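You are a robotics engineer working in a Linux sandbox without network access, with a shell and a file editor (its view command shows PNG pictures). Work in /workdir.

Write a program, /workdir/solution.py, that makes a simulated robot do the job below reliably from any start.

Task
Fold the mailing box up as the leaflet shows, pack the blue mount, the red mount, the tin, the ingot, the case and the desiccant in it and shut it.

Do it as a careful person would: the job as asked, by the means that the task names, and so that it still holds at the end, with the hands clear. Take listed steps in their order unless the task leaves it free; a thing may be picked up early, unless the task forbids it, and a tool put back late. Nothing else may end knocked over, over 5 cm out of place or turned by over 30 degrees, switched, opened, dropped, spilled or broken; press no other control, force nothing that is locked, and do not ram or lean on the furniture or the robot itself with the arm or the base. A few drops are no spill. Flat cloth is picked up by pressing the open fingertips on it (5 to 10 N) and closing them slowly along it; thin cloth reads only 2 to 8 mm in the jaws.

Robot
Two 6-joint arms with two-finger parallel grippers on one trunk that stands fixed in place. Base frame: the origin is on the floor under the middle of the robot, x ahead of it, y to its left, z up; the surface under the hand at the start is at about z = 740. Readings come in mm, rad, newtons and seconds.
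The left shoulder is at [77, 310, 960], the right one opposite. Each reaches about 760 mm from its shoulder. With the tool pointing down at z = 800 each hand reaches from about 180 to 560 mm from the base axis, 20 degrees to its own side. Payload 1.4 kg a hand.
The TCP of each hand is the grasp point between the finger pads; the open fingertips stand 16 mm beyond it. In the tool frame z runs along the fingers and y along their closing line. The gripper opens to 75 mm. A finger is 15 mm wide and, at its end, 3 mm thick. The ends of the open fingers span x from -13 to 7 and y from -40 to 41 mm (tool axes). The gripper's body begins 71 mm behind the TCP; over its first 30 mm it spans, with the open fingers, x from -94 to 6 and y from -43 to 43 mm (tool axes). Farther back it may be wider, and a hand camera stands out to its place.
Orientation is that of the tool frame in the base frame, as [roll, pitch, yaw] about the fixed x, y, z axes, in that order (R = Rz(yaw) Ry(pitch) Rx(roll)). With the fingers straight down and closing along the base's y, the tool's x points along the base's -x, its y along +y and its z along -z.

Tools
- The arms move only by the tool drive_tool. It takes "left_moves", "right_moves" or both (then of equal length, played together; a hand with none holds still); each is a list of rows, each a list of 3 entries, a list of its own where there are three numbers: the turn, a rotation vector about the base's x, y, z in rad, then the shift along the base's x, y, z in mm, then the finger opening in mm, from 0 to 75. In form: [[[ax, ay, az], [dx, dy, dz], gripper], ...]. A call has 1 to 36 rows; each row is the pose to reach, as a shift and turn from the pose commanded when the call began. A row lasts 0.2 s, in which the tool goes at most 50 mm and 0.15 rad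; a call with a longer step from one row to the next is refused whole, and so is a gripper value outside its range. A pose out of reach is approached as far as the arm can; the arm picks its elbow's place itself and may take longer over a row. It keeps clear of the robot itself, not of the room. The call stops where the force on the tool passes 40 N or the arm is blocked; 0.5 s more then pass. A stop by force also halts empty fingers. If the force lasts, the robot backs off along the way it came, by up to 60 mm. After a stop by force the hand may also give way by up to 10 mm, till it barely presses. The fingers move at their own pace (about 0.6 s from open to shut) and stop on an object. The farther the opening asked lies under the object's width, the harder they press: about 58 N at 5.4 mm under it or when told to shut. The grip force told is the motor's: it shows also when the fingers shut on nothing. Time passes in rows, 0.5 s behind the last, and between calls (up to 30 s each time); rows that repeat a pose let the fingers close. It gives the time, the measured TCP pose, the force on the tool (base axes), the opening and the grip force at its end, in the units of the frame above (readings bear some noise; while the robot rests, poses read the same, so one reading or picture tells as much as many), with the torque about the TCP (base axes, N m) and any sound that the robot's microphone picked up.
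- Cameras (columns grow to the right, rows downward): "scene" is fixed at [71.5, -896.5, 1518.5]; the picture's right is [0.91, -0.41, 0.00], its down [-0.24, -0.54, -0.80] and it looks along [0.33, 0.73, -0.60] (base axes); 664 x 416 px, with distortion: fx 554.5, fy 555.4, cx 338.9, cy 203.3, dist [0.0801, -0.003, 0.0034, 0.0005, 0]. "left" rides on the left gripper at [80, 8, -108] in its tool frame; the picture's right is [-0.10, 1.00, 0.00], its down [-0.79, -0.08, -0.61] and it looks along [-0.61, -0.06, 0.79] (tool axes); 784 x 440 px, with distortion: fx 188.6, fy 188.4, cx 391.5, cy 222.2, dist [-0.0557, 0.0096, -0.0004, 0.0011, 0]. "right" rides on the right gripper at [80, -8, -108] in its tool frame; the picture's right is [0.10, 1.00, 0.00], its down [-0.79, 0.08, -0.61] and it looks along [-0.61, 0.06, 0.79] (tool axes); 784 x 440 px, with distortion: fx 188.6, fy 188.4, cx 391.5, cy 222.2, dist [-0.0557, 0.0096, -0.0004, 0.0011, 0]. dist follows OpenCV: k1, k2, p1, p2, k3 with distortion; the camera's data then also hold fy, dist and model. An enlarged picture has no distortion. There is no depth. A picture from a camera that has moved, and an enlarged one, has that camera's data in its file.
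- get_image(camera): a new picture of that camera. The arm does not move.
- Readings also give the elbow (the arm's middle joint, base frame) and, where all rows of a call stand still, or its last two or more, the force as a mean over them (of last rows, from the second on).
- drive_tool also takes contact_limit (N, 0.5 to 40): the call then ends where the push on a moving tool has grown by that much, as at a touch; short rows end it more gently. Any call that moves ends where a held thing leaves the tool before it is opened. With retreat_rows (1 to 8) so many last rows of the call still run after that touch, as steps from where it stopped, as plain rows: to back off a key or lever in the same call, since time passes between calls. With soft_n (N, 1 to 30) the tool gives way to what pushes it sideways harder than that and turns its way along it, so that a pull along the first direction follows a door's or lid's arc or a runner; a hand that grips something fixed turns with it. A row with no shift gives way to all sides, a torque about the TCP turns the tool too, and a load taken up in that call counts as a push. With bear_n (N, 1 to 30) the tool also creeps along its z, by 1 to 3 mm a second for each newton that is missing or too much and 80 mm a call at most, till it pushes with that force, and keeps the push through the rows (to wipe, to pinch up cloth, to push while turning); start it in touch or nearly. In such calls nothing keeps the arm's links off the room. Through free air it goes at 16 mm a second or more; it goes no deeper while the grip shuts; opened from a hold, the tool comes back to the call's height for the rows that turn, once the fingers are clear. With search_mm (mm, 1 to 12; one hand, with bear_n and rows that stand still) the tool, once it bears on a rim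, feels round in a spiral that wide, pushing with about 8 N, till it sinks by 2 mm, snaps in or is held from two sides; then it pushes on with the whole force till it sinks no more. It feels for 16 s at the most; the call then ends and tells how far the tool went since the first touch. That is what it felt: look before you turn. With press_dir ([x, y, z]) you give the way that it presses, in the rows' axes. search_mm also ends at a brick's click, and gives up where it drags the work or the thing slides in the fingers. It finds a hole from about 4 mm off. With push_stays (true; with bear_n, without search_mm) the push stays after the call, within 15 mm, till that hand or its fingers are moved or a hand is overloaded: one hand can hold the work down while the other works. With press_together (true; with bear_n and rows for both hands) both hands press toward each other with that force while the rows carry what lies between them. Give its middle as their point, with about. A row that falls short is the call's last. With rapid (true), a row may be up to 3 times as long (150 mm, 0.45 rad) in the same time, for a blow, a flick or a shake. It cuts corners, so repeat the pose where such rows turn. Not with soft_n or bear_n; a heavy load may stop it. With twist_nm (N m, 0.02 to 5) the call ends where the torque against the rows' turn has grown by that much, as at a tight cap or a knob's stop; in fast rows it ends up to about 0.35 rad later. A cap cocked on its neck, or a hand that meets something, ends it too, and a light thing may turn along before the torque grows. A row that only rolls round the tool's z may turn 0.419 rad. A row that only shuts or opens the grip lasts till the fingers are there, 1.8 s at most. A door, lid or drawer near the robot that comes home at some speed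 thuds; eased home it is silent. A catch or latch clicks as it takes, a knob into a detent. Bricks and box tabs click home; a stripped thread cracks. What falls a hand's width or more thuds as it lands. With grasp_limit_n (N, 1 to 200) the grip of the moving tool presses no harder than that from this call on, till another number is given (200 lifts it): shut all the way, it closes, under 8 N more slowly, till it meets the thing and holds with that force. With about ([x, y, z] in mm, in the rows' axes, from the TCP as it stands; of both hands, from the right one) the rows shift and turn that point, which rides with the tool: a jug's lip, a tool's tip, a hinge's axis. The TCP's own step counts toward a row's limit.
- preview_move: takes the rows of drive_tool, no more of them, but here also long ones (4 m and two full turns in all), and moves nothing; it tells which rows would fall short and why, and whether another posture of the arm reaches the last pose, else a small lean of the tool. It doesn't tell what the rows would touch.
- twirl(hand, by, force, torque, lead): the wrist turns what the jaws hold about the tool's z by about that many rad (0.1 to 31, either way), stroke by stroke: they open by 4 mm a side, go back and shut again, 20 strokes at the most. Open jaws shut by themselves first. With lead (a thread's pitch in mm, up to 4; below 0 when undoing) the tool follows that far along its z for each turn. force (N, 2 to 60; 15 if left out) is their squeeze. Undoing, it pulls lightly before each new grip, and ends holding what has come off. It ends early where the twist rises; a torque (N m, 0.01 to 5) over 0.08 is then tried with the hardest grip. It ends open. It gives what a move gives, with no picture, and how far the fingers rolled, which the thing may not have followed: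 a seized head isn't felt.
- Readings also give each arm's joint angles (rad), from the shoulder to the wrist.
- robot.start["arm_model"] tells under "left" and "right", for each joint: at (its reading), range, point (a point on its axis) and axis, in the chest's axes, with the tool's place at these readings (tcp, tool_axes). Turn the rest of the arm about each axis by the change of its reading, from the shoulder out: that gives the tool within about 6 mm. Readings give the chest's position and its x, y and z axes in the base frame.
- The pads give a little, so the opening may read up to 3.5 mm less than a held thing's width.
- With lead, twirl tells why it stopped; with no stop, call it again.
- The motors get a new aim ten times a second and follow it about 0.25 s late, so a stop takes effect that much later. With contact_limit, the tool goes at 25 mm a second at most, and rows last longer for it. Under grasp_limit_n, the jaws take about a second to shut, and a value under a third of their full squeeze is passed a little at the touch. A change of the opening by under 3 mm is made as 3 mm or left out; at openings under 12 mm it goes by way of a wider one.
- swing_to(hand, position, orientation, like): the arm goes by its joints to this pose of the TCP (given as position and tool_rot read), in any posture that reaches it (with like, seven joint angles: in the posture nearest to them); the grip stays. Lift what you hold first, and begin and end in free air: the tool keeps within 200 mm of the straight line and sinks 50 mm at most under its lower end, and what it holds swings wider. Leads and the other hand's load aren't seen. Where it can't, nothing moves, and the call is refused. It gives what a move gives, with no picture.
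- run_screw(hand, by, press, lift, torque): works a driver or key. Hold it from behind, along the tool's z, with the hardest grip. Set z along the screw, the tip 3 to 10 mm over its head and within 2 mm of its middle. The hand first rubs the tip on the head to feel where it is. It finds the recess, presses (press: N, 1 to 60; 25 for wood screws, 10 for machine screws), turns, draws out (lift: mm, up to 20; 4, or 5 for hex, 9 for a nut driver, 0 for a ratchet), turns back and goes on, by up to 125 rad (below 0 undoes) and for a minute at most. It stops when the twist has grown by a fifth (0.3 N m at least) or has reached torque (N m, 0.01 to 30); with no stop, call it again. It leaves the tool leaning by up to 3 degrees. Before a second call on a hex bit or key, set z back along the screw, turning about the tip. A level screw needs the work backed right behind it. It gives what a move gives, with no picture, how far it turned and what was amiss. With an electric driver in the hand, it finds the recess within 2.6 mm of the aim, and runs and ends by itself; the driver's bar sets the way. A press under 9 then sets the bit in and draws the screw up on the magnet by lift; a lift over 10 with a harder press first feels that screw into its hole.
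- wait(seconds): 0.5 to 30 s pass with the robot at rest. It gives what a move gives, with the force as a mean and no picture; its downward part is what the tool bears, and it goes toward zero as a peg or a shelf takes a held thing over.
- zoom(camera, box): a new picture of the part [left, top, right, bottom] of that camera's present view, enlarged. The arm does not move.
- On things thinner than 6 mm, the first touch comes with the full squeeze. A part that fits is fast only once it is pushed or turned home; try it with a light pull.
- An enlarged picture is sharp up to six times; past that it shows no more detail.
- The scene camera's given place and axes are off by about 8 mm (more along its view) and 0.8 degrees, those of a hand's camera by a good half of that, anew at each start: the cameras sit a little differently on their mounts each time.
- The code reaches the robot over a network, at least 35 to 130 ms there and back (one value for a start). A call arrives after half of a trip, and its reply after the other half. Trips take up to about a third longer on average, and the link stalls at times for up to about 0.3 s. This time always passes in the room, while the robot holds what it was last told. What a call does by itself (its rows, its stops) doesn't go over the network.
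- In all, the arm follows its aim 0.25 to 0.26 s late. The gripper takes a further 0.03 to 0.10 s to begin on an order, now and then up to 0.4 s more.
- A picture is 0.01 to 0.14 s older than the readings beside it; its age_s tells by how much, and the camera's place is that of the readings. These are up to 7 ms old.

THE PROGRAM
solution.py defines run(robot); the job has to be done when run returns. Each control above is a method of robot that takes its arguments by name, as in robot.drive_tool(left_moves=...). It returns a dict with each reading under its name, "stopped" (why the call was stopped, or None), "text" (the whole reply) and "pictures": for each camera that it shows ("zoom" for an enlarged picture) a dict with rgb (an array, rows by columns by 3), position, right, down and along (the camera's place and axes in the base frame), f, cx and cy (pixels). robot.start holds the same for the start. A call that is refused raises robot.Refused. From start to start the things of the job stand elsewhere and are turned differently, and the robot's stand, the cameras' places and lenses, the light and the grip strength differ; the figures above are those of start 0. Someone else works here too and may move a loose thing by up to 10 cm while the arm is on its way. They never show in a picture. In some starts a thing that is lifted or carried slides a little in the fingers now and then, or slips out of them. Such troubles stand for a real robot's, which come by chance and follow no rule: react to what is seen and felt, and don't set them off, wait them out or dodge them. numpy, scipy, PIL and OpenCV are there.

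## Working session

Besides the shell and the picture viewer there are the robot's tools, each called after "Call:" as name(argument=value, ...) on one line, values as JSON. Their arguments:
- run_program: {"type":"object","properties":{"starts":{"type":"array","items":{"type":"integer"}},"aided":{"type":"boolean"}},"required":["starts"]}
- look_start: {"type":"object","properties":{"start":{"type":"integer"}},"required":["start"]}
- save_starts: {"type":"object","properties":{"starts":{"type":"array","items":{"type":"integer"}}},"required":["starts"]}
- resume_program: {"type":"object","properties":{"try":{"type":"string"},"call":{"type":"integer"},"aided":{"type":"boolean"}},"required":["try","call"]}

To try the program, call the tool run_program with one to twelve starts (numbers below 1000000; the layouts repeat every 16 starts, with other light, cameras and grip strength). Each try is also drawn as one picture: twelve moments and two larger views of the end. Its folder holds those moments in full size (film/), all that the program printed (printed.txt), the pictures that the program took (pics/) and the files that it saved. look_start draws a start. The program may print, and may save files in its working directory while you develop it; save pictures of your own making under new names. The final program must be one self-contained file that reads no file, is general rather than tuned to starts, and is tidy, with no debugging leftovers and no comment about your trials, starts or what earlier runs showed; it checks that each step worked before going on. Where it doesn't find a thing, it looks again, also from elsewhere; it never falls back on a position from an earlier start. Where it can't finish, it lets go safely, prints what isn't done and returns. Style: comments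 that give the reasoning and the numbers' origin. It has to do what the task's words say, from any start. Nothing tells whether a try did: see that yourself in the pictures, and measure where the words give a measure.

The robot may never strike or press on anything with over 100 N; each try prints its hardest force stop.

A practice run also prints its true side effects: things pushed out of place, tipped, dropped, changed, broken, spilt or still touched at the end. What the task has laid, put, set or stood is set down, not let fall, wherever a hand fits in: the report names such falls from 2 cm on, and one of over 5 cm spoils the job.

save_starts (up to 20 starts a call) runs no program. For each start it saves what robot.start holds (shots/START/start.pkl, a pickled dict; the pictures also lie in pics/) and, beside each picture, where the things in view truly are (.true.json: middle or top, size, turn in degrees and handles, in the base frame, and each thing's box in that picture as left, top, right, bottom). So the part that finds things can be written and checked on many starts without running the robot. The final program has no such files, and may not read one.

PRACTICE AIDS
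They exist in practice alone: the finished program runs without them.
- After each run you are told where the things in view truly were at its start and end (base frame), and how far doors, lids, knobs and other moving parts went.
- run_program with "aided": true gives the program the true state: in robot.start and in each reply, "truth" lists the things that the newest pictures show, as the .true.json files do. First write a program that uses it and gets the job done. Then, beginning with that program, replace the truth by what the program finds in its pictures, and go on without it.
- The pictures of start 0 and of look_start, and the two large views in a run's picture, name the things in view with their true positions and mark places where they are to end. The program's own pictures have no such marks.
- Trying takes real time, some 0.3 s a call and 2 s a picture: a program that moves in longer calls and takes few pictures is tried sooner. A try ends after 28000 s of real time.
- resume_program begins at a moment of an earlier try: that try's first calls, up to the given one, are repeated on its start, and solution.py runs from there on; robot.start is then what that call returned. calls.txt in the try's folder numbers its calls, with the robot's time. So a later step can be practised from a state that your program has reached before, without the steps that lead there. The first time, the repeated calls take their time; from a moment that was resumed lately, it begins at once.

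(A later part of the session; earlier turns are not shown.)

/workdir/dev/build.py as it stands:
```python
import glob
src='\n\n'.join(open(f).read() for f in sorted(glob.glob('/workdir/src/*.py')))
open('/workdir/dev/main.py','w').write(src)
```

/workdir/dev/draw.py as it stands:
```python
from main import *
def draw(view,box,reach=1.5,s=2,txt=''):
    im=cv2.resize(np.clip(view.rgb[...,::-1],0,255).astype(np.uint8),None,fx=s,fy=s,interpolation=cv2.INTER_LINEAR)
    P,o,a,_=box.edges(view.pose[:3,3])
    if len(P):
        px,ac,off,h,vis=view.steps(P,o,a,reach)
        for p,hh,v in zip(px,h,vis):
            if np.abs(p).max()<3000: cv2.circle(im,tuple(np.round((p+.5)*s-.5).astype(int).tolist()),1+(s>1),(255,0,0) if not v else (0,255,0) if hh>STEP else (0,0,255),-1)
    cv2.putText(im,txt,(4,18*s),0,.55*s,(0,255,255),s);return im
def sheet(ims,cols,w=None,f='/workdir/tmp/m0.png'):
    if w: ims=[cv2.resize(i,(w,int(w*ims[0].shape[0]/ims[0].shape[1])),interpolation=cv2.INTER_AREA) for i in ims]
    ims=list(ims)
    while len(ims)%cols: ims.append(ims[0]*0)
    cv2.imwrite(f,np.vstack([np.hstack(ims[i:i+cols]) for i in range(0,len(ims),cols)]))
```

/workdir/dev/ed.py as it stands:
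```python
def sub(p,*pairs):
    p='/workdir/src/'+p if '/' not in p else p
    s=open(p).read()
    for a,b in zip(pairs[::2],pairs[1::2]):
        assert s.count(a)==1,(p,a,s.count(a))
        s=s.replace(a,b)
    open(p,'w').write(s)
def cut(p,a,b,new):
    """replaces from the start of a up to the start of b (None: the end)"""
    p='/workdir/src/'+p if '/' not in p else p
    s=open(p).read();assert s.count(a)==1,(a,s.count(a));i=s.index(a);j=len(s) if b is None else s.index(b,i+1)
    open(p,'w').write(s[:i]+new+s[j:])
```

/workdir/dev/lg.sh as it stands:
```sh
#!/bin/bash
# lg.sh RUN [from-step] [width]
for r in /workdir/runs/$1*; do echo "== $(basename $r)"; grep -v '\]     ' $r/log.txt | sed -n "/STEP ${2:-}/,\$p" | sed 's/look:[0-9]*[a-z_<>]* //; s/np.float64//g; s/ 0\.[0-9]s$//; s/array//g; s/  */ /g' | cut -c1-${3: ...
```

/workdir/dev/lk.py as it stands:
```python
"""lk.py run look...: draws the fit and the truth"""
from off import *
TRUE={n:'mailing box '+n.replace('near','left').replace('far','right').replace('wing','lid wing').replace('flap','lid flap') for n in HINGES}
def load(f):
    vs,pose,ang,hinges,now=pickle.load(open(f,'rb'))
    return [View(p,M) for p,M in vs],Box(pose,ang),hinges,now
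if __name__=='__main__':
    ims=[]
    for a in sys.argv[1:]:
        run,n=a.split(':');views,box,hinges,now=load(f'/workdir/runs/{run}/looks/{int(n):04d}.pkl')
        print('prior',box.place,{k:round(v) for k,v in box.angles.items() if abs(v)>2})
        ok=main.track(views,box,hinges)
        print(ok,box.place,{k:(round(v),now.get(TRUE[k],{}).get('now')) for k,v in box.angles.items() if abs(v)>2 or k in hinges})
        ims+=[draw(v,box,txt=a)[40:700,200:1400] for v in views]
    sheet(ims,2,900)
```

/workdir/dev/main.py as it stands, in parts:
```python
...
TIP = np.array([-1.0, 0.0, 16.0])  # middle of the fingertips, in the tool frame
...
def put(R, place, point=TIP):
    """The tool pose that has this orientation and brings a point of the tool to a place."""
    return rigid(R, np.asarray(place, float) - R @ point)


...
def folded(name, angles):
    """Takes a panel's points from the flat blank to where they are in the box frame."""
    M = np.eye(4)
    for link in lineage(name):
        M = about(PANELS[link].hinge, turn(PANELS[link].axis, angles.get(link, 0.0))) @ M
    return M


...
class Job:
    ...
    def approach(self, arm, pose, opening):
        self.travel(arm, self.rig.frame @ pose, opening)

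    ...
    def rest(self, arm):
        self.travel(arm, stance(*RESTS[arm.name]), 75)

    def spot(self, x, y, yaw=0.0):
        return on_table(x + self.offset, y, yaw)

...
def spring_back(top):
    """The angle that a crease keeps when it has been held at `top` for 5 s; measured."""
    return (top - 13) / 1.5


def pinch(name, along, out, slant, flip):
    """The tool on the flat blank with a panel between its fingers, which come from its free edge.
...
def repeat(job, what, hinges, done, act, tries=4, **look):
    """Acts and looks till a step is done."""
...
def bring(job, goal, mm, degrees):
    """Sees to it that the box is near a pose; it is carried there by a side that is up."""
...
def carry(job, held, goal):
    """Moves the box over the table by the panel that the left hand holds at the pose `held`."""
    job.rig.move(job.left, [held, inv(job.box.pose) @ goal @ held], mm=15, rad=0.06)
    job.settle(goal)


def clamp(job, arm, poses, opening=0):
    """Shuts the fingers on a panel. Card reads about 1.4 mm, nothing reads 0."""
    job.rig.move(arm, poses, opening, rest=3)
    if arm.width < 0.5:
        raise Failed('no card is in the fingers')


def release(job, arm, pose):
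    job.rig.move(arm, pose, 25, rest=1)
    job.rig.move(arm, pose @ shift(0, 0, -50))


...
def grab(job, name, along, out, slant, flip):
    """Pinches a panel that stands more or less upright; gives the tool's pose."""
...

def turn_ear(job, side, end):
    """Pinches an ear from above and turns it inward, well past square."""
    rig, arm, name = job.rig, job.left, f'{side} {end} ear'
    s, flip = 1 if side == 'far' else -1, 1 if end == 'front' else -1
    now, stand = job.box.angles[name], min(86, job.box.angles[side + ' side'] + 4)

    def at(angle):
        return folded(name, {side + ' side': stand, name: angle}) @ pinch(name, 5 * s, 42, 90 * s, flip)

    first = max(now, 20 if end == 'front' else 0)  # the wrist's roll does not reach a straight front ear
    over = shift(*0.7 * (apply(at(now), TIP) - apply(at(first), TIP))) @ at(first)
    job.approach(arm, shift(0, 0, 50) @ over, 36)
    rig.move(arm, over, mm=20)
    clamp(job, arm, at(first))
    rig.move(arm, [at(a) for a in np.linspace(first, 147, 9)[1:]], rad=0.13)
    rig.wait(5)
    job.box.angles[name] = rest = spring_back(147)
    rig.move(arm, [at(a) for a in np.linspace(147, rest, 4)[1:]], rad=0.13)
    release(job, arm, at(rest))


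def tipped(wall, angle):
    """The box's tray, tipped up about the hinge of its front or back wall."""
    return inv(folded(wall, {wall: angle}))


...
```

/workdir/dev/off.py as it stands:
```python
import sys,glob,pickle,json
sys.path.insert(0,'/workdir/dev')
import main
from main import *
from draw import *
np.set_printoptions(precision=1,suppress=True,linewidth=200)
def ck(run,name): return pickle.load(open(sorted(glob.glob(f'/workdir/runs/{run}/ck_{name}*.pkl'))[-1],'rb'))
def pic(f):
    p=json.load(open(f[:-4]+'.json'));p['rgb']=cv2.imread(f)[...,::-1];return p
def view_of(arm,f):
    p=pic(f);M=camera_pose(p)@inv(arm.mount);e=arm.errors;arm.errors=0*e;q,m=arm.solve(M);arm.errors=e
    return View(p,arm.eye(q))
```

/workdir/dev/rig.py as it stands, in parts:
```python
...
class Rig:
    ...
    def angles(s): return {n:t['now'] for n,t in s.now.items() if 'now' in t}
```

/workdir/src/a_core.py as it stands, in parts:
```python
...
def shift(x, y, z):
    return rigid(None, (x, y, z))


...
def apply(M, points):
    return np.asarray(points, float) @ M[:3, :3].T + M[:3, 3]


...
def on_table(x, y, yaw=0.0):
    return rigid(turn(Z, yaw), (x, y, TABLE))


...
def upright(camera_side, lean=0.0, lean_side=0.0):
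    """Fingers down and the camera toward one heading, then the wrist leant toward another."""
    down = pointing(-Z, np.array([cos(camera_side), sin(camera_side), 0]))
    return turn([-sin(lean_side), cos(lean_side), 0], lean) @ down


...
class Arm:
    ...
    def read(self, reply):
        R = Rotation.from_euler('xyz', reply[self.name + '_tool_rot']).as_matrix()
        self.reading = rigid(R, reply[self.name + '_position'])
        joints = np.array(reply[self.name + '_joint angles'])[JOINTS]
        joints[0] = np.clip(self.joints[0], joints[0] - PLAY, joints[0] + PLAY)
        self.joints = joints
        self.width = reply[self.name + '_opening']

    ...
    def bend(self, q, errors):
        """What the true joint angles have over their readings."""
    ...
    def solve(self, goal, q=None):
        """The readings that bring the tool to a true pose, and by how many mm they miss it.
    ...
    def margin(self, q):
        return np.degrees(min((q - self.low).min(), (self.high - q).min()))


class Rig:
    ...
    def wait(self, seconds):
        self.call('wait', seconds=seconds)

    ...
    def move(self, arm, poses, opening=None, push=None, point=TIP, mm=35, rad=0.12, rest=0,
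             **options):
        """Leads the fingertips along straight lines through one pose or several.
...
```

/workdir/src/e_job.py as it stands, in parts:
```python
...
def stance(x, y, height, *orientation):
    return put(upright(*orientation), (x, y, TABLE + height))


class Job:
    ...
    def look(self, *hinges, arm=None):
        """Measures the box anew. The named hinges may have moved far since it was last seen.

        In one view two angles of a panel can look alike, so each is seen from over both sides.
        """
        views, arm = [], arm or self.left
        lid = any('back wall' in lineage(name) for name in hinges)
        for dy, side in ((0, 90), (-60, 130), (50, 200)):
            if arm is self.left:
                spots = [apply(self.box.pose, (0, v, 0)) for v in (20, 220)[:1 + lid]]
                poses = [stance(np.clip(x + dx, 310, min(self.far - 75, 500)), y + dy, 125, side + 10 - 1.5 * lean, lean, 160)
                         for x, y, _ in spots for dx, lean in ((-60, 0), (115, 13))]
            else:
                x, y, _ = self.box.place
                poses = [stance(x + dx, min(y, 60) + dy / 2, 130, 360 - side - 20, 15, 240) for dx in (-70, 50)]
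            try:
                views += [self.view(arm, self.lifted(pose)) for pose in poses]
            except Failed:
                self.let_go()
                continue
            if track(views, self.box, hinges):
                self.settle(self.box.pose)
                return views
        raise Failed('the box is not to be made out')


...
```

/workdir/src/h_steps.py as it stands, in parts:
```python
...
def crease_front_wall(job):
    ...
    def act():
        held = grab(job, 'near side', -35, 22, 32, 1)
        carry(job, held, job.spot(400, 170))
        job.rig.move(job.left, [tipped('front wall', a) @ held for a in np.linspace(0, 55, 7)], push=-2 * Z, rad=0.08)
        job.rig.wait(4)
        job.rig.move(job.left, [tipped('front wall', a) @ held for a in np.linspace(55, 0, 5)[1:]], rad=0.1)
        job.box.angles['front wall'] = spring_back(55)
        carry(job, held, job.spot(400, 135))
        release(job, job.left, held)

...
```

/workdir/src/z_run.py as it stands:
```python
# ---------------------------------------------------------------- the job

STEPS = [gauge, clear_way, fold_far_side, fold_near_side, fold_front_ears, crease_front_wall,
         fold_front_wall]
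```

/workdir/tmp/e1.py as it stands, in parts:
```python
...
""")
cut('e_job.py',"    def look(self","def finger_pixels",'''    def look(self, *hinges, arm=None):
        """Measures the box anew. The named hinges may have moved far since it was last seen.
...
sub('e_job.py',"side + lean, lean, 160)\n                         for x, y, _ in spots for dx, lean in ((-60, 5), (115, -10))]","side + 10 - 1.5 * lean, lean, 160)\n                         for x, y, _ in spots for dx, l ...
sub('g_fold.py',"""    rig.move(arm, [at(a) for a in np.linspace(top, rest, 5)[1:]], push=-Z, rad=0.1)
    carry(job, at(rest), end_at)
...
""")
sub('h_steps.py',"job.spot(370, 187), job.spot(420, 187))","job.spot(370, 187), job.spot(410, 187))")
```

View /workdir/tmp/m0.png

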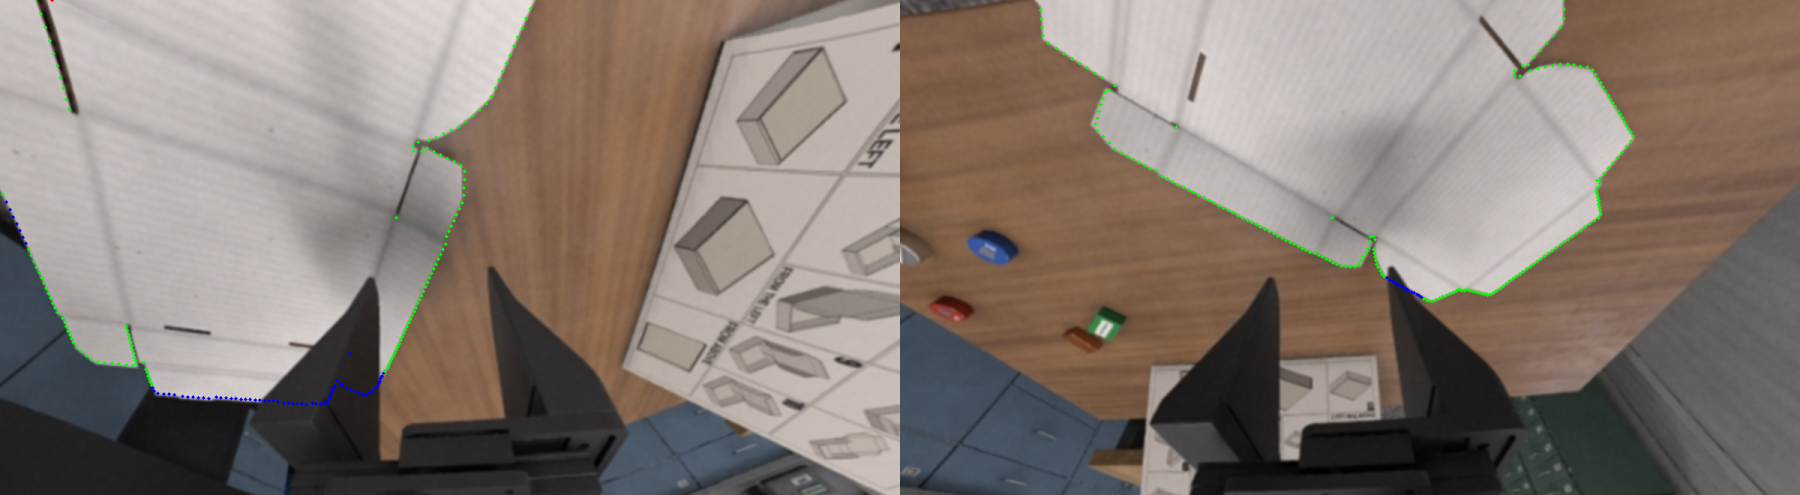

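```bash
cd /workdir && cat > tmp/e2.py <<'EOF'
import sys;sys.path.insert(0,'/workdir/dev')
from ed import *
cut('e_job.py',"        for dy, side in ((0, 90)","            try:\n                views +=",'''        x, y, yaw = self.box.place
        for dv, side in ((0, 90), (-60, 130), (50, 180)):
            if arm is self.left:
                side += np.clip(yaw, -30, 30)
                spots = [(*apply(self.box.pose, (u, v + dv, 0))[:2], lean)
                         for v in (20, 220)[:1 + lid] for u, lean in ((-70, 0), (125, 13))]
                poses = [stance(np.clip(x, 310, min(self.far - 75, 505)), y, 125, side, lean, 160) for x, y, lean in spots]
            else:
                poses = [stance(x + dx, min(y, 60) + dv / 2, 130, 340 - side, 15, 240) for dx in (-70, 50)]
''')
EOF
python3 tmp/e2.py && python3 dev/build.py && cat > tmp/w1.py <<'EOF'
import sys;sys.path.insert(0,'/workdir/dev')
from off import *
job=ck('069_start7','fold_back_ears')[0];arm=job.left
def path(B,name,beta,s,flip,along,out,ths):
    q=None;worst=0;mm=99;Q=[];W=[]
    for th in ths:
        P=B@folded(name,{'back wall':beta,name:th})@pinch(name,along,out,s,flip)
        q,m=arm.solve(P,q);worst=max(worst,m);mm=min(mm,arm.margin(q));Q.append(np.degrees(q));W.append(apply(P,(0,0,-185)))
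    return worst,mm,np.array(Q),np.array(W)
print(np.degrees(arm.low),np.degrees(arm.high))
for name in ('far wing','near wing'):
  for bx,by,yaw in ((400,135,0),(370,100,0),(400,50,0),(370,100,20),(440,100,-15)):
    res=[]
    for beta in (30,45,60):
      for s in (50,60,70):
        for flip in (1,-1):
            w,mm,Q,W=path(on_table(bx,by,yaw),name,beta,s,flip,48,26,np.linspace(0,155,12))
            if w<3: res.append(f'b{beta} s{s} f{flip} m{mm:.0f} wx{W[:,0].min():.0f}')
    print(name,(bx,by,yaw),res)
EOF
python3 tmp/w1.py
```

```text
[-148.  -88.    2.  -88.    2. -118.] [173. 118. 175.  88. 178. 118.]
far wing (400, 135, 0) []
far wing (370, 100, 0) []
far wing (400, 50, 0) []
far wing (370, 100, 20) []
far wing (440, 100, -15) []
near wing (400, 135, 0) ['b45 s70 f-1 m1 wx212']
near wing (370, 100, 0) ['b30 s70 f-1 m2 wx182', 'b45 s60 f-1 m1 wx150', 'b45 s70 f-1 m3 wx182']
near wing (400, 50, 0) ['b30 s60 f-1 m1 wx180', 'b30 s70 f-1 m6 wx212']
near wing (370, 100, 20) ['b30 s50 f-1 m5 wx9', 'b30 s60 f-1 m10 wx30', 'b30 s70 f-1 m14 wx55', 'b45 s50 f1 m2 wx28', 'b60 s50 f1 m3 wx52', 'b60 s60 f1 m10 wx75', 'b60 s70 f1 m11 wx103']
near wing (440, 100, -15) []
```

```bash
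cd /workdir && cat > tmp/w2.py <<'EOF'
exec(open('/workdir/tmp/w1.py').read().split("print(np.degrees")[0])
for name,B,beta,s,flip in (('far wing',(400,135,0),45,65,1),('far wing',(400,135,0),45,65,-1),('near wing',(400,135,0),45,65,1),('near wing',(400,135,0),45,65,-1)):
    print(name,B,beta,s,flip)
    for th in (0,40,80,120,155):
        P=on_table(*B)@folded(name,{'back wall':beta,name:th})@pinch(name,48,26,s,flip)
        q,m=arm.solve(P);print('  ',th,apply(P,TIP),np.degrees(q),round(m,1),'xaxis',P[:3,0].round(2))
EOF
python3 tmp/w2.py
```

```text
far wing (400, 135, 0) 45 65 1
   0 [518.5 346.3 866.2] [-24.6  56.3  62.7  87.1  52.9 117.1] 67.7 xaxis [ 0.9 -0.3 -0.3]
   40 [512.4 334.5 878.1] [-17.4  51.5  58.3  87.1  68.8 115.8] 24.0 xaxis [ 0.7 -0.7  0.1]
   80 [497.  328.2 884.3] [-16.4  51.5  55.4  86.1  72.6  80.2] 0.0 xaxis [ 0.2 -0.9  0.3]
   120 [479.5 330.4 882.2] [-18.7  36.3  82.5  58.8  65.3  47. ] 0.0 xaxis [-0.5 -0.8  0.3]
   155 [468.9 338.6 874. ] [-22.6  32.4  93.9  44.8  52.3  15.2] 0.0 xaxis [-0.8 -0.6 -0. ]
far wing (400, 135, 0) 45 65 -1
   0 [518.5 346.3 866.2] [-17.   63.9  39.   87.1  54.8 -20.5] 55.4 xaxis [-0.9  0.3  0.3]
   40 [512.4 334.5 878.1] [ -9.2  68.   23.1  87.1  66.8 -58.5] 35.1 xaxis [-0.7  0.7 -0.1]
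   80 [497.  328.2 884.3] [ -6.3  49.   53.4  87.1  70.8 -89.3] 0.2 xaxis [-0.2  0.9 -0.3]
   120 [479.5 330.4 882.2] [  -8.4   20.8  101.    49.4   68.3 -117.1] 8.2 xaxis [ 0.5  0.8 -0.3]
   155 [468.9 338.6 874. ] [  -9.7    5.8  136.5    3.    64.9 -117.1] 52.7 xaxis [0.8 0.6 0. ]
near wing (400, 135, 0) 45 65 1
   0 [281.5 346.3 866.2] [  13.6  -70.2  174.1   36.4   96.7 -117.1] 89.3 xaxis [0.9 0.3 0.3]
   40 [287.6 334.5 878.1] [  -5.7  -35.9  154.3   40.    77.4 -117.1] 41.1 xaxis [ 0.7  0.7 -0.1]
   80 [303.  328.2 884.3] [ -12.7   -5.6  127.7   61.1   69.9 -111.3] 0.0 xaxis [ 0.2  0.9 -0.3]
   120 [320.5 330.4 882.2] [-11.1  20.4 102.2  77.9  71.1 -79. ] 0.0 xaxis [-0.5  0.8 -0.3]
   155 [331.1 338.6 874. ] [-15.9  37.   87.3  87.1  67.7 -54.9] 9.1 xaxis [-0.8  0.6  0. ]
near wing (400, 135, 0) 45 65 -1
   0 [281.5 346.3 866.2] [-43.6  10.6 129.5  54.2  42.1 -38.4] 0.0 xaxis [-0.9 -0.3 -0.3]
   40 [287.6 334.5 878.1] [-36.2   2.3 130.8  49.8  57.6  11.1] 0.0 xaxis [-0.7 -0.7  0.1]
   80 [303.  328.2 884.3] [-28.8   7.4 121.6  60.   71.2  51.7] 0.0 xaxis [-0.2 -0.9  0.3]
   120 [320.5 330.4 882.2] [-25.8  20.4 107.7  76.5  76.4  86.6] 0.0 xaxis [ 0.5 -0.8  0.3]
   155 [331.1 338.6 874. ] [-27.2  30.   99.9  87.1  73.9 114.2] 5.3 xaxis [ 0.8 -0.6 -0. ]
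```

```bash
cd /workdir && cat > tmp/w3.py <<'EOF'
exec(open('/workdir/tmp/w1.py').read().split("print(np.degrees")[0])
def ev(B,name,betas,s,flip,along,out,ths):
    q=None;worst=0;mm=99;wx=999
    for th,beta in zip(ths,betas):
        P=B@folded(name,{'back wall':beta,name:th})@pinch(name,along,out,s,flip)
        q,m=arm.solve(P,q);worst=max(worst,m);mm=min(mm,arm.margin(q));wx=min(wx,apply(P,(0,0,-185))[0])
    return f'{s}:{mm:.0f}/{wx:.0f}' if worst<2 else None
for Bp in ((400,135,0),(400,40,0),(400,40,10),(410,40,20),(380,0,10),(420,100,20)):
    B=on_table(*Bp);c=apply(B@folded('flap',{'back wall':30}),[(-77,337,0),(-133,275,0)])
    print(Bp,'corner',c[:,0])
    for tag,name,flip,a,b,ss in (('far1','far wing',-1,0,100,(70,80,90,100)),('far1+','far wing',1,20,100,(60,70,80,90)),('far2','far wing',1,75,155,(0,15,30,45)),('far2-','far wing',-1,75,155,(0,15,30,45)),('near1','near wing',-1,0,105,(50,60,70)),('near2','near wing',1,80,155,(55,65,75))):
        print('   ',tag,*[(b1,[r for s in ss if (r:=ev(B,name,np.linspace(30,b1,6),s,flip,48,28,np.linspace(a,b,6)))]) for b1 in (30,50)])
EOF
python3 tmp/w3.py
```

```text
(400, 135, 0) corner [323. 267.]
    far1 (30, []) (50, [])
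    far1+ (30, []) (50, [])
    far2 (30, []) (50, [])
    far2- (30, []) (50, [])
    near1 (30, ['50:19/150', '60:16/178', '70:13/210']) (50, ['50:16/150', '60:18/178', '70:16/210'])
    near2 (30, []) (50, [])
(400, 40, 0) corner [323. 267.]
    far1 (30, []) (50, ['100:10/485'])
    far1+ (30, []) (50, [])
    far2 (30, ['45:2/338']) (50, ['45:2/338'])
    far2- (30, []) (50, [])
    near1 (30, ['50:16/150', '60:25/178', '70:26/210']) (50, ['50:10/150', '60:15/178', '70:21/210'])
    near2 (30, []) (50, ['65:3/288'])
(400, 40, 10) corner [271.3 225.5]
    far1 (30, ['90:4/417']) (50, ['90:15/433', '100:22/412'])
    far1+ (30, []) (50, [])
    far2 (30, ['30:8/261', '45:15/282']) (50, ['30:8/276', '45:15/298'])
    far2- (30, ['30:3/262', '45:3/283']) (50, ['30:3/276', '45:3/299'])
    near1 (30, ['60:9/114', '70:19/143']) (50, ['60:1/114', '70:6/143'])
    near2 (30, ['55:5/230', '65:12/230', '75:17/231']) (50, ['55:3/230', '65:13/230', '75:17/231'])
(410, 40, 20) corner [233.6 199.3]
    far1 (30, ['80:13/357', '90:19/356', '100:5/349']) (50, ['80:13/391', '90:29/381', '100:29/349'])
    far1+ (30, []) (50, [])
    far2 (30, ['15:1/227', '30:7/228', '45:13/240']) (50, ['15:1/253', '30:7/257', '45:13/271'])
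    far2- (30, ['15:1/226', '30:7/228', '45:6/241']) (50, ['15:1/252', '30:10/257', '45:16/272'])
    near1 (30, ['70:1/94']) (50, [])
    near2 (30, ['55:17/193', '65:19/188', '75:16/184']) (50, ['55:12/193', '65:19/188', '75:16/184'])
(380, 0, 10) corner [251.3 205.5]
    far1 (30, ['80:5/394', '90:14/397', '100:1/392']) (50, ['80:5/412', '90:29/413', '100:28/392'])
    far1+ (30, []) (50, [])
    far2 (30, ['15:1/232', '30:10/241', '45:15/262']) (50, ['15:1/245', '30:10/256', '45:15/278'])
    far2- (30, ['30:7/242', '45:10/263']) (50, ['30:7/256', '45:12/279'])
    near1 (30, ['70:7/123']) (50, [])
    near2 (30, ['55:13/210', '65:21/210', '75:20/211']) (50, ['55:9/210', '65:19/210', '75:20/211'])
(420, 100, 20) corner [243.6 209.3]
    far1 (30, ['90:2/366']) (50, ['90:18/391', '100:21/359'])
    far1+ (30, []) (50, [])
    far2 (30, ['15:3/237', '30:11/238', '45:18/250']) (50, ['15:3/263', '30:11/267', '45:18/281'])
    far2- (30, ['15:1/236', '30:6/238', '45:2/251']) (50, ['15:1/262', '30:8/267', '45:4/282'])
    near1 (30, ['60:8/78', '70:17/104']) (50, ['60:1/78', '70:7/104'])
    near2 (30, ['55:8/203', '65:14/198', '75:14/194']) (50, ['55:6/203', '65:15/198', '75:14/194'])
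```

```bash
cd /workdir && cat > tmp/e3.py <<'EOF'
import sys;sys.path.insert(0,'/workdir/dev')
from ed import *
cut('g_fold.py',"def turn_ear(job","def tipped(",'''def bend(job, name, grip, first, top, angles=None):
    """Pinches a panel that stands free and turns it about its crease to `top`.

    Where the wrist can't lie along the panel, the fingers come at the angle `first`, and turn the
    panel that far as they shut. `angles` are those that other hinges are to have meanwhile.
    """
    rig, arm, now = job.rig, job.left, job.box.angles[name]

    def at(angle):
        return folded(name, {**job.box.angles, **(angles or {}), name: angle}) @ pinch(name, *grip)

    first = max(now, first)
    over = shift(*0.7 * (apply(at(now), TIP) - apply(at(first), TIP))) @ at(first)
    job.approach(arm, over @ shift(0, 0, -50), 40)
    rig.move(arm, over, mm=20)
    clamp(job, arm, at(first))
    rig.move(arm, [at(a) for a in np.linspace(first, top, 9)[1:]], rad=0.12)
    rig.wait(5)
    job.box.angles[name] = rest = spring_back(top)
    rig.move(arm, [at(a) for a in np.linspace(top, max(rest, first), 4)[1:]], rad=0.13)
    release(job, arm, at(max(rest, first)))


def turn_ear(job, side, end):
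    """Turns an ear inward from above. The wrist's roll does not reach a straight front ear."""
    s, flip, first = 1 if side == 'far' else -1, *((1, 20) if end == 'front' else (-1, 0))
    stand = {side + ' side': min(86, job.box.angles[side + ' side'] + 4)}
    bend(job, f'{side} {end} ear', (5 * s, 42, 90 * s, flip), first, 147, stand)


def tip_tray(job, wall, held, top):
    """Creases the front or back wall by tipping the tray over it, held by a side."""
    job.rig.move(job.left, [tipped(wall, a) @ held for a in np.linspace(0, top, 7)], push=-2 * Z, rad=0.08)
    job.rig.wait(4)
    job.rig.move(job.left, [tipped(wall, a) @ held for a in np.linspace(top, 0, 6)[1:]], rad=0.1)


''')
cut('h_steps.py',"        job.rig.move(job.left, [tipped('front wall', a) @ held for a in np.linspace(0, 55","        job.box.angles['front wall'] = spring_back(55)","        tip_tray(job, 'front wall', held, 55)\n")
open('/workdir/src/h_steps.py','a').write('''

def fold_back_ears(job):
    """The right hand stands against the front wall, so that the tray can't turn with the ear."""
    rig, stopper = job.rig, put(upright(270, 45, -95), (0, -94.5, 18))
    for side in ('near', 'far'):
        def act():
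            bring(job, job.spot(400, 135), 20, 6)
            job.approach(job.right, shift(0, -20, 0) @ stopper, 70)
            rig.move(job.right, stopper, mm=8)
            turn_ear(job, side, 'back')
            rig.move(job.right, shift(0, -25, 7) @ stopper)
            job.rest(job.right)

        name = side + ' back ear'
        repeat(job, f'the {name} is not folded', [name], lambda: job.box.angles[name] > 74, act)


def fold_back_wall(job):
    """The wall stays up by a third of the way, and holds the lid off the table."""
    def act():
        bring(job, job.spot(400, 135), 20, 6)
        held = grab(job, 'far side', 45, 24, -24, -1)
        tip_tray(job, 'back wall', held, 84)
        job.box.angles['back wall'] = 30
        carry(job, held, job.spot(400, 70))
        release(job, job.left, held)

    repeat(job, 'the back wall is not folded', ['back wall'], lambda: job.box.angles['back wall'] > 20, act)


def fold_wings(job):
    """The wrist's range takes a wing half of the way; a second grip takes it past square."""
    ways = {'near wing': ((job.spot(405, 70), (48, 28, 65, -1), 0, 105), (job.spot(405, 40, 13), (48, 28, 68, 1), 80, 157)),
            'far wing': ((job.spot(405, 40, 13), (48, 28, 90, -1), 0, 98), (job.spot(405, 40, 13), (35, 22, 40, 1), 75, 157))}
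    for name, (start, finish) in ways.items():
        def act():
            place, *way = start if job.box.angles[name] < 40 else finish
            bring(job, place, 15, 4)
            bend(job, name, *way)

        repeat(job, f'the {name} is not folded', ['back wall', name], lambda: job.box.angles[name] > 86, act, 6)


def fold_flap(job):
    """The flap is only folded square: it is its spring that holds the lid shut."""
    def act():
        bring(job, job.spot(405, 40, 13), 25, 14)
        bend(job, 'flap', (0, 17, -25, 1), 0, 94)

    repeat(job, 'the flap is not folded', ['back wall', 'flap'], lambda: job.box.angles['flap'] > 40, act)
''')
sub('z_run.py',"fold_front_wall]","fold_front_wall, fold_back_ears, fold_back_wall, fold_wings, fold_flap]")
EOF
python3 tmp/e3.py && python3 dev/build.py && cat > dev/cfg.py <<'EOF'
FILM=['bend','tip_tray']
TOL=2
NEXT='pack'
def steps(m,S,first): return S[first:]
EOF
cat > tmp/w4.py <<'EOF'
exec(open('/workdir/tmp/w1.py').read().split("print(np.degrees")[0])
for B in ((405,40,13),(405,50,0)):
  for s in (0,-25,-35):
    for flip in (1,-1):
        w,mm,Q,W=path(on_table(*B),'flap',30,s,flip,0,17,np.linspace(0,94,6));print(B,s,flip,round(w),round(mm),Q[0],Q[-1],W[:,0].min().round())
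EOF
python3 tmp/w4.py
```

```text
(405, 40, 13) 0 1 85 1 [ -37.3   44.8  167.   -87.1    2.9 -117.1] [  28.9   28.1  110.4   76.3  120.7 -117.1] 303.0
(405, 40, 13) 0 -1 0 15 [-32.1  37.6 105.1  69.1  35.9 -34.1] [ 15.3  32.1  95.9  72.8 119.7  32.7] 301.0
(405, 40, 13) -25 1 58 1 [ -15.6  -18.1  174.1  -21.9   53.6 -117.1] [  37.    18.8  131.3   53.8  136.4 -117.1] 224.0
(405, 40, 13) -25 -1 0 26 [-38.1  16.5 136.6  23.2  28.2  -7.1] [ 22.9  13.1 122.   44.3 131.3  26.6] 222.0
(405, 40, 13) -35 1 50 1 [ -11.7  -22.7  174.1  -17.9   61.4 -117.1] [  40.    17.6  138.5   44.   143.1 -117.1] 197.0
(405, 40, 13) -35 -1 0 24 [-39.5   9.5 150.3  -2.2  28.    8.6] [ 25.9   6.2 132.7  30.7 135.8  22.3] 196.0
(405, 50, 0) 0 1 99 1 [-34.3  48.   94.9  87.1  41.4 117.1] [ -5.7  -4.5 142.4  16.5 103.4 117.1] 406.0
(405, 50, 0) 0 -1 6 1 [-26.5  53.9  73.8  87.1  39.5 -40.2] [ 13.4  36.6  87.9  67.3 123.3  15.7] 404.0
(405, 50, 0) -25 1 89 1 [ -35.4   48.9  152.1  -87.1    2.9 -117.1] [  31.5   32.7  118.    57.2  146.  -117.1] 321.0
(405, 50, 0) -25 -1 0 26 [-32.2  35.8 105.6  48.5  28.1 -22.1] [ 16.8  14.6 121.1  28.  127.6   2.5] 319.0
(405, 50, 0) -35 1 83 1 [ -32.4   42.6  160.4  -87.1   16.8 -117.1] [  33.2   31.9  124.2   47.8  151.7 -117.1] 291.0
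(405, 50, 0) -35 -1 0 24 [-33.9  27.6 121.2  22.8  25.6  -6.7] [ 17.6   7.5 133.6  10.3 127.8  -4.2] 289.0
```

```bash
cd /workdir && sed -i "s/(0, 17, -25, 1), 0, 94/(0, 17, -15, -1), 0, 94/" src/h_steps.py && python3 dev/build.py && ls runs/069_start7/ck*
```

```text
runs/069_start7/ck_clear_way_75_106.9.pkl
runs/069_start7/ck_crease_front_wall_275_510.0.pkl
runs/069_start7/ck_fold_back_ears_344_610.6.pkl
runs/069_start7/ck_fold_far_side_95_139.6.pkl
runs/069_start7/ck_fold_front_ears_235_418.4.pkl
runs/069_start7/ck_fold_front_wall_293_543.1.pkl
runs/069_start7/ck_fold_near_side_172_288.2.pkl
runs/069_start7/ck_gauge_0_0.0.pkl
```

Call:
resume_program(try="069_start7", call=344, aided=true)

```text
start 7: the program ran to its end; ended at 1024 s after 290 calls; force stops 0; side effects: none; picture: runs/072_start7/film.png
truly, at the start (base frame, mm): mailing box middle [468.0, 92.0, 741.0], turned -3.0 degrees; blue mount middle [373.0, -186.0, 749.0], turned -61.0 degrees; mailing box inside top [468.0, 94.0, 743.0], turned -3.0 degrees; red mount middle [502.0, -272.0, 749.0], turned -158.0 degrees; tin middle [481.0, -377.0, 750.0], turned 49.0 degrees; ingot middle [696.0, -197.0, 748.0], turned -62.0 degrees; case middle [607.0, -236.0, 749.0], turned 175.0 degrees; desiccant middle [401.0, -302.0, 751.0], turned 25.0 degrees; mailing box left front ear middle [342.0, -14.0, 741.0], turned to -0.0 degrees (shut 90.0, open 0.0); mailing box left side middle [348.0, 99.0, 741.0], turned to 0.0 degrees (shut 90.0, open 0.0); mailing box left back ear middle [354.0, 209.0, 741.0], turned to 0.0 degrees (shut 90.0, open 0.0); mailing box front wall middle [463.0, -18.0, 741.0], turned to -0.0 degrees (shut 90.0, open 0.0); mailing box wall top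 middle [461.0, -45.0, 741.0], turned to -0.0 degrees (shut 90.0, open 0.0); mailing box inner wall middle [460.0, -72.0, 741.0], turned to 0.0 degrees (shut 90.0, open 0.0); mailing box back wall middle [474.0, 203.0, 741.0], turned to -0.0 degrees (shut 90.0, open 0.0); mailing box left lid wing middle [369.0, 317.0, 741.0], turned to 0.0 degrees (shut 90.0, open 0.0)
truly, at the end (base frame, mm): mailing box middle [403.0, 42.0, 741.0], turned 14.0 degrees; blue mount middle [373.0, -186.0, 749.0], turned -61.0 degrees; mailing box inside top [402.0, 43.0, 743.0], turned 14.0 degrees; red mount middle [502.0, -272.0, 749.0], turned -158.0 degrees; tin middle [481.0, -377.0, 750.0], turned 49.0 degrees; ingot middle [696.0, -197.0, 748.0], turned -62.0 degrees; case middle [607.0, -236.0, 749.0], turned 175.0 degrees; desiccant middle [401.0, -302.0, 751.0], turned 25.0 degrees; mailing box right lid wing middle [445.0, 254.0, 819.0], turned to 88.4 degrees (shut 90.0, open 0.0); mailing box lid flap middle [336.0, 311.0, 858.0], turned to 52.6 degrees (shut 90.0, open 0.0); mailing box lid middle [354.0, 237.0, 801.0], turned to -1.2 degrees (shut 90.0, open 0.0); mailing box right back ear middle [450.0, 142.0, 766.0], turned to 84.3 degrees (shut 90.0, open 0.0); mailing box back wall middle [377.0, 146.0, 753.0], turned to 28.2 degrees (shut 90.0, open 0.0); mailing box left lid wing middle [266.0, 210.0, 819.0], turned to 88.3 degrees (shut 90.0, open 0.0); mailing box right side middle [497.0, 65.0, 766.0], turned to 89.7 degrees (shut 90.0, open 0.0); mailing box left back ear middle [315.0, 108.0, 765.0], turned to 84.3 degrees (shut 90.0, open 0.0)
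truly, parts that move: mailing box left front ear turns from 90 (shut) to 0 (open) degrees: -0 at the start, -19.1 to 146.1 on the way, 89.6 at the end; mailing box left side turns from 90 (shut) to 0 (open) degrees: 0 at the start, 0 to 144.6 on the way, 89.9 at the end; mailing box left back ear turns from 90 (shut) to 0 (open) degrees: 0 at the start, -19.4 to 143.5 on the way, 84.3 at the end; mailing box front wall turns from 90 (shut) to 0 (open) degrees: -0 at the start, -0.9 to 92.4 on the way, 89.5 at the end; mailing box wall top turns from 90 (shut) to 0 (open) degrees: -0 at the start, -0.1 to 99 on the way, 80.7 at the end; mailing box inner wall turns from 90 (shut) to 0 (open) degrees: 0 at the start, 0 to 105.6 on the way, 98.4 at the end; mailing box back wall turns from 90 (shut) to 0 (open) degrees: -0 at the start, -2.1 to 83.3 on the way, 28.2 at the end; mailing box left lid wing turns from 90 (shut) to 0 (open) degrees: 0 at the start, 0 to 151.1 on the way, 88.3 at the end
```

```bash
cd /workdir && dev/lg.sh 072 fold_back 230; ls runs/072_start7/ck*
```

```text
== 072_start7
[344 611s] STEP fold_back_ears cpu 0
[371 656s] LOOK True [394.8 132.6 -1.5] moved [-4.7 -5.9 -1.9] err [10.8 -3.4 -0.5] ev [293.5 315. ] {'near front ear': (84, 89.6), 'near back ear': (81, 83.9), 'far front ear': (83, 89.6)}
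[398 695s] LOOK True [401.5 127.7 0.3] moved [ 6.8 -4.9 1.8] err [10.5 -4.3 0.3] ev [294.6 317. ] {'near front ear': (84, 89.6), 'far front ear': (83, 89.6), 'far back ear': (84, 84.9)}
[398 695s] STEP fold_back_wall cpu 2
[399 698s] LETGO a pose is out of the left arm's reach act:1621 grab:1406 approach:859
[414 714s] LOOK True [400.7 129.3 0.4] moved [-0.8 1.6 0.1] err [ 9.7 -2.7 0.4] ev [744.7 803. ] {'back wall': (-1, -0.0), 'near front ear': (84, 89.6), 'far front ear': (83, 89.6)} 1.7s
[415 718s] LETGO a pose is out of the left arm's reach act:1621 grab:1406 approach:859
[430 734s] LOOK True [400.1 129.3 0.4] moved [-0.6 -0. -0. ] err [ 9.1 -2.7 0.4] ev [708.1 761. ] {'back wall': (-1, -0.0), 'near front ear': (84, 89.6), 'near back ear': (81, 83.8), 'far front ear': (83, 89.6)} 1.7s
[439 756s] LETGO a pose is out of the left arm's reach act:1624
[459 778s] LOOK True [399.1 133. 0.6] moved [-1. 3.7 0.2] err [ 9.1 -3. -0.4] ev [697.8 782. ] {'back wall': (32, 33.1), 'near front ear': (84, 89.6), 'near back ear': (80, 83.4), 'far front ear': (83, 89.6)} 1.8s
[459 778s] STEP fold_wings cpu 8
[473 797s] LOOK True [408. 75.1 1.3] moved [3. 5.1 1.3] err [11. -2.9 0.3] ev [293.2 313. ] {'near front ear': (84, 89.6), 'near back ear': (80, 85.2), 'far front ear': (83, 89.6)}
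[502 839s] LOOK True [409.7 74.1 1.5] moved [ 1.8 -1. 0.2] err [ 8.7 -3.9 -0.5] ev [742.9 798. ] {'back wall': (31, 32.6), 'near wing': (57, 56.7), 'near front ear': (84, 89.6), 'near back ear': (80, 85.1), 'far front ear': (83, 8
[516 858s] LOOK True [405.7 41.5 13.4] moved [0.7 1.5 0.4] err [ 9.7 -4.5 -0.6] ev [312.5 328. ] {'near front ear': (84, 89.6), 'near back ear': (80, 85.3), 'far front ear': (83, 89.6)}
[545 894s] LOOK True [411.5 43.1 14.8] moved [5.8 1.6 1.4] err [ 9.5 -3.9 -0.2] ev [712.9 808. ] {'back wall': (28, 30.1), 'near wing': (89, 88.5), 'near front ear': (84, 89.6), 'near back ear': (80, 84.9), 'far front ear': (83, 8
[575 934s] LOOK True [410.9 42.7 14.5] moved [-0.7 -0.4 -0.3] err [ 9.9 -3.3 -0.5] ev [675. 764.] {'back wall': (28, 29.3), 'near front ear': (84, 89.6), 'near back ear': (80, 84.7), 'far wing': (53, 51.9), 'far front ear': (83, 8
[605 983s] LOOK True [409.5 40. 13.7] moved [-1.4 -2.7 -0.8] err [ 9.5 -3. -0.3] ev [637.7 736. ] {'back wall': (26, 28.0), 'near front ear': (84, 89.6), 'near back ear': (79, 84.4), 'far wing': (87, 88.5), 'far front ear': (83, 8
[605 983s] STEP fold_flap cpu 19
[634 1024s] LOOK True [412.5 39.4 13.7] moved [ 3. -0.6 0. ] err [ 9.5 -2.6 -0.3] ev [717.9 814. ] {'back wall': (27, 28.2), 'flap': (160, 52.6), 'near front ear': (84, 89.6), 'near back ear': (79, 84.3), 'far front ear': (83, 89.
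[634 1024s] STEP pack cpu 22
[634 1024s] DONE
runs/072_start7/ck_fold_back_ears_344_610.6.pkl
runs/072_start7/ck_fold_back_wall_398_695.2.pkl
runs/072_start7/ck_fold_flap_605_982.7.pkl
runs/072_start7/ck_fold_wings_459_778.1.pkl
runs/072_start7/ck_pack_634_1023.5.pkl
```

View /workdir/runs/072_start7/film.png

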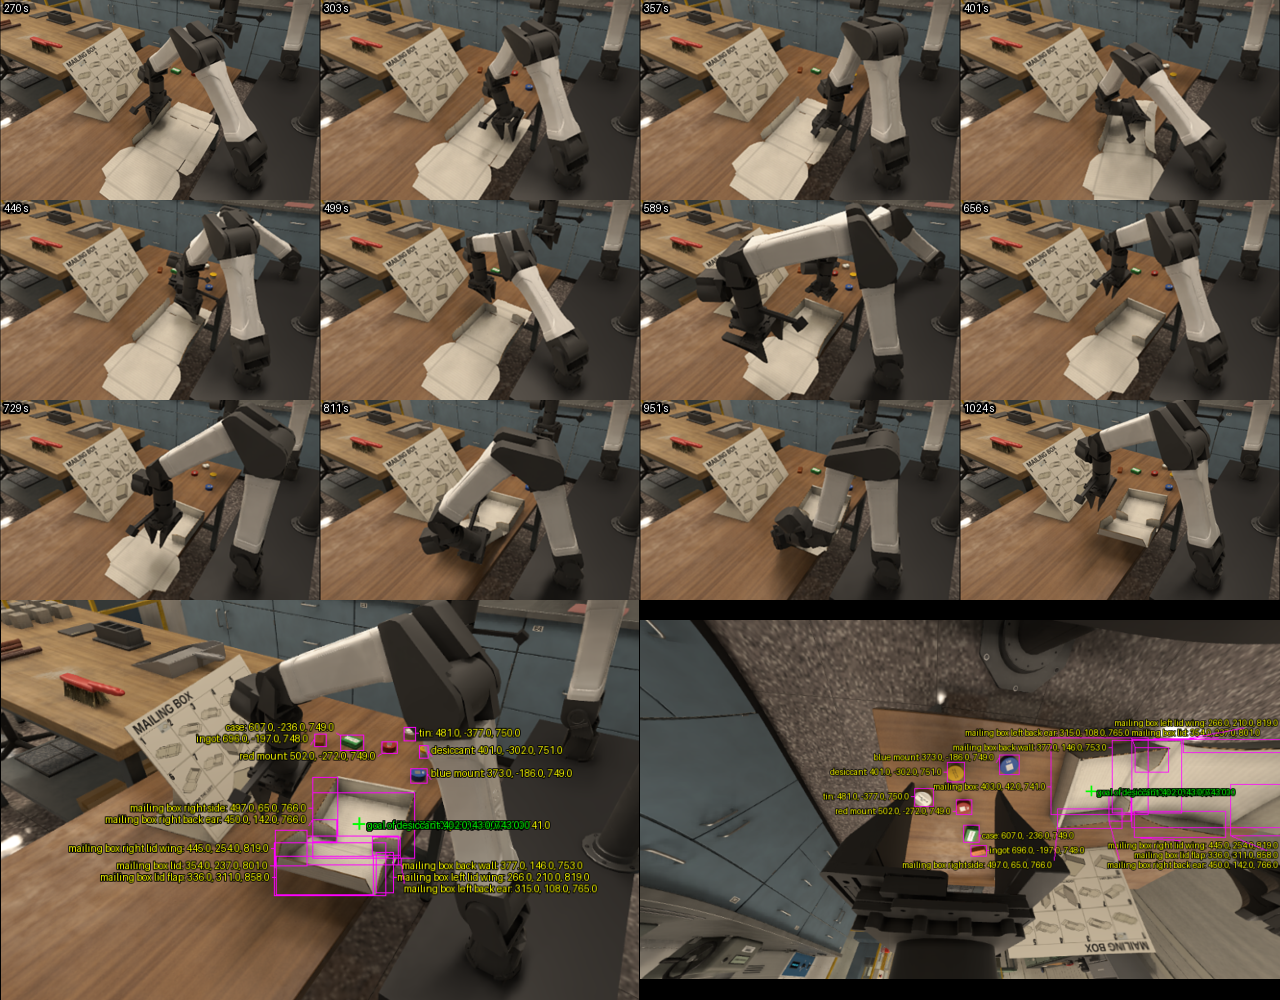

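```bash
cd /workdir/dev && python3 lk.py 072_start7:634 && cat > ../tmp/w5.py <<'EOF'
exec(open('/workdir/tmp/w1.py').read().split("print(np.degrees")[0])
R=[]
for side,along in (('far side',45),('near side',35)):
 for x,y,yaw,s,flip in itertools.product((375,400),(60,100,140,180),(-10,0,10),(-14,-24,-34),(1,-1)):
    B=on_table(x,y,yaw);held=folded(side,{side:89})@pinch(side,along,24,s,flip);q=None;mm=99;w=0
    for P in [shift(0,0,10)@held@shift(0,0,-55)]+[tipped('back wall',a)@held for a in (0,30,60,84)]:
        q,m=arm.solve(B@P,q);mm=min(mm,arm.margin(q));w=max(w,m)
        if w>2: break
    else: R.append((round(mm),side,x,y,yaw,s,flip,held[:3,0].round(1)))
for side in ('far side','near side'): print(*sorted([r for r in R if r[1]==side],key=lambda r:-r[0])[:10],sep='\n')
EOF
python3 ../tmp/w5.py
```

```text
prior [409.5  40.   13.7] {'front wall': 90, 'wall top': 83, 'inner wall': 98, 'back wall': 26, 'flap': 54, 'near side': 91, 'near wing': 88, 'near front ear': 84, 'near back ear': 79, 'far side': 89, 'far wing': 87, 'far front ear': 83, 'far back ear': 83}
True [412.5  39.4  13.7] {'front wall': (90, 89.5), 'wall top': (83, 80.7), 'inner wall': (98, 98.4), 'back wall': (27, 28.2), 'flap': (160, 52.6), 'near side': (91, 89.9), 'near wing': (88, 88.3), 'near front ear': (84, 89.6), 'near back ear': (79, 84.3), 'far side': (89, 89.7), 'far wing': (88, 88.4), 'far front ear': (83, 89.6), 'far back ear': (83, 84.3)}
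(8, 'far side', 375, 180, 10, -14, 1, array([-0. , -1. , -0.2]))
(8, 'far side', 400, 180, 10, -14, 1, array([-0. , -1. , -0.2]))
(7, 'far side', 375, 180, 0, -24, 1, array([-0. , -0.9, -0.4]))
(7, 'far side', 375, 180, 10, -24, -1, array([0. , 0.9, 0.4]))
(7, 'far side', 400, 100, 0, -14, 1, array([-0. , -1. , -0.2]))
(6, 'far side', 375, 100, -10, -24, 1, array([-0. , -0.9, -0.4]))
(5, 'far side', 375, 100, 0, -14, 1, array([-0. , -1. , -0.2]))
(5, 'far side', 375, 100, 10, -14, -1, array([0. , 1. , 0.2]))
(5, 'far side', 375, 140, -10, -34, 1, array([-0. , -0.8, -0.6]))
(5, 'far side', 375, 140, 10, -14, -1, array([0. , 1. , 0.2]))
(18, 'near side', 400, 100, 10, -14, 1, array([-0. ,  1. ,  0.2]))
(17, 'near side', 375, 100, 10, -14, 1, array([-0. ,  1. ,  0.2]))
(16, 'near side', 400, 60, 0, -14, 1, array([-0. ,  1. ,  0.2]))
(16, 'near side', 400, 140, 10, -24, 1, array([-0. ,  0.9,  0.4]))
(14, 'near side', 375, 60, 0, -14, 1, array([-0. ,  1. ,  0.2]))
(14, 'near side', 375, 60, 0, -24, 1, array([-0. ,  0.9,  0.4]))
(14, 'near side', 375, 100, 10, -24, 1, array([-0. ,  0.9,  0.4]))
(14, 'near side', 400, 60, 10, -14, 1, array([-0. ,  1. ,  0.2]))
(13, 'near side', 400, 60, 0, -24, 1, array([-0. ,  0.9,  0.4]))
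(13, 'near side', 400, 180, 10, -34, 1, array([-0. ,  0.8,  0.6]))
```

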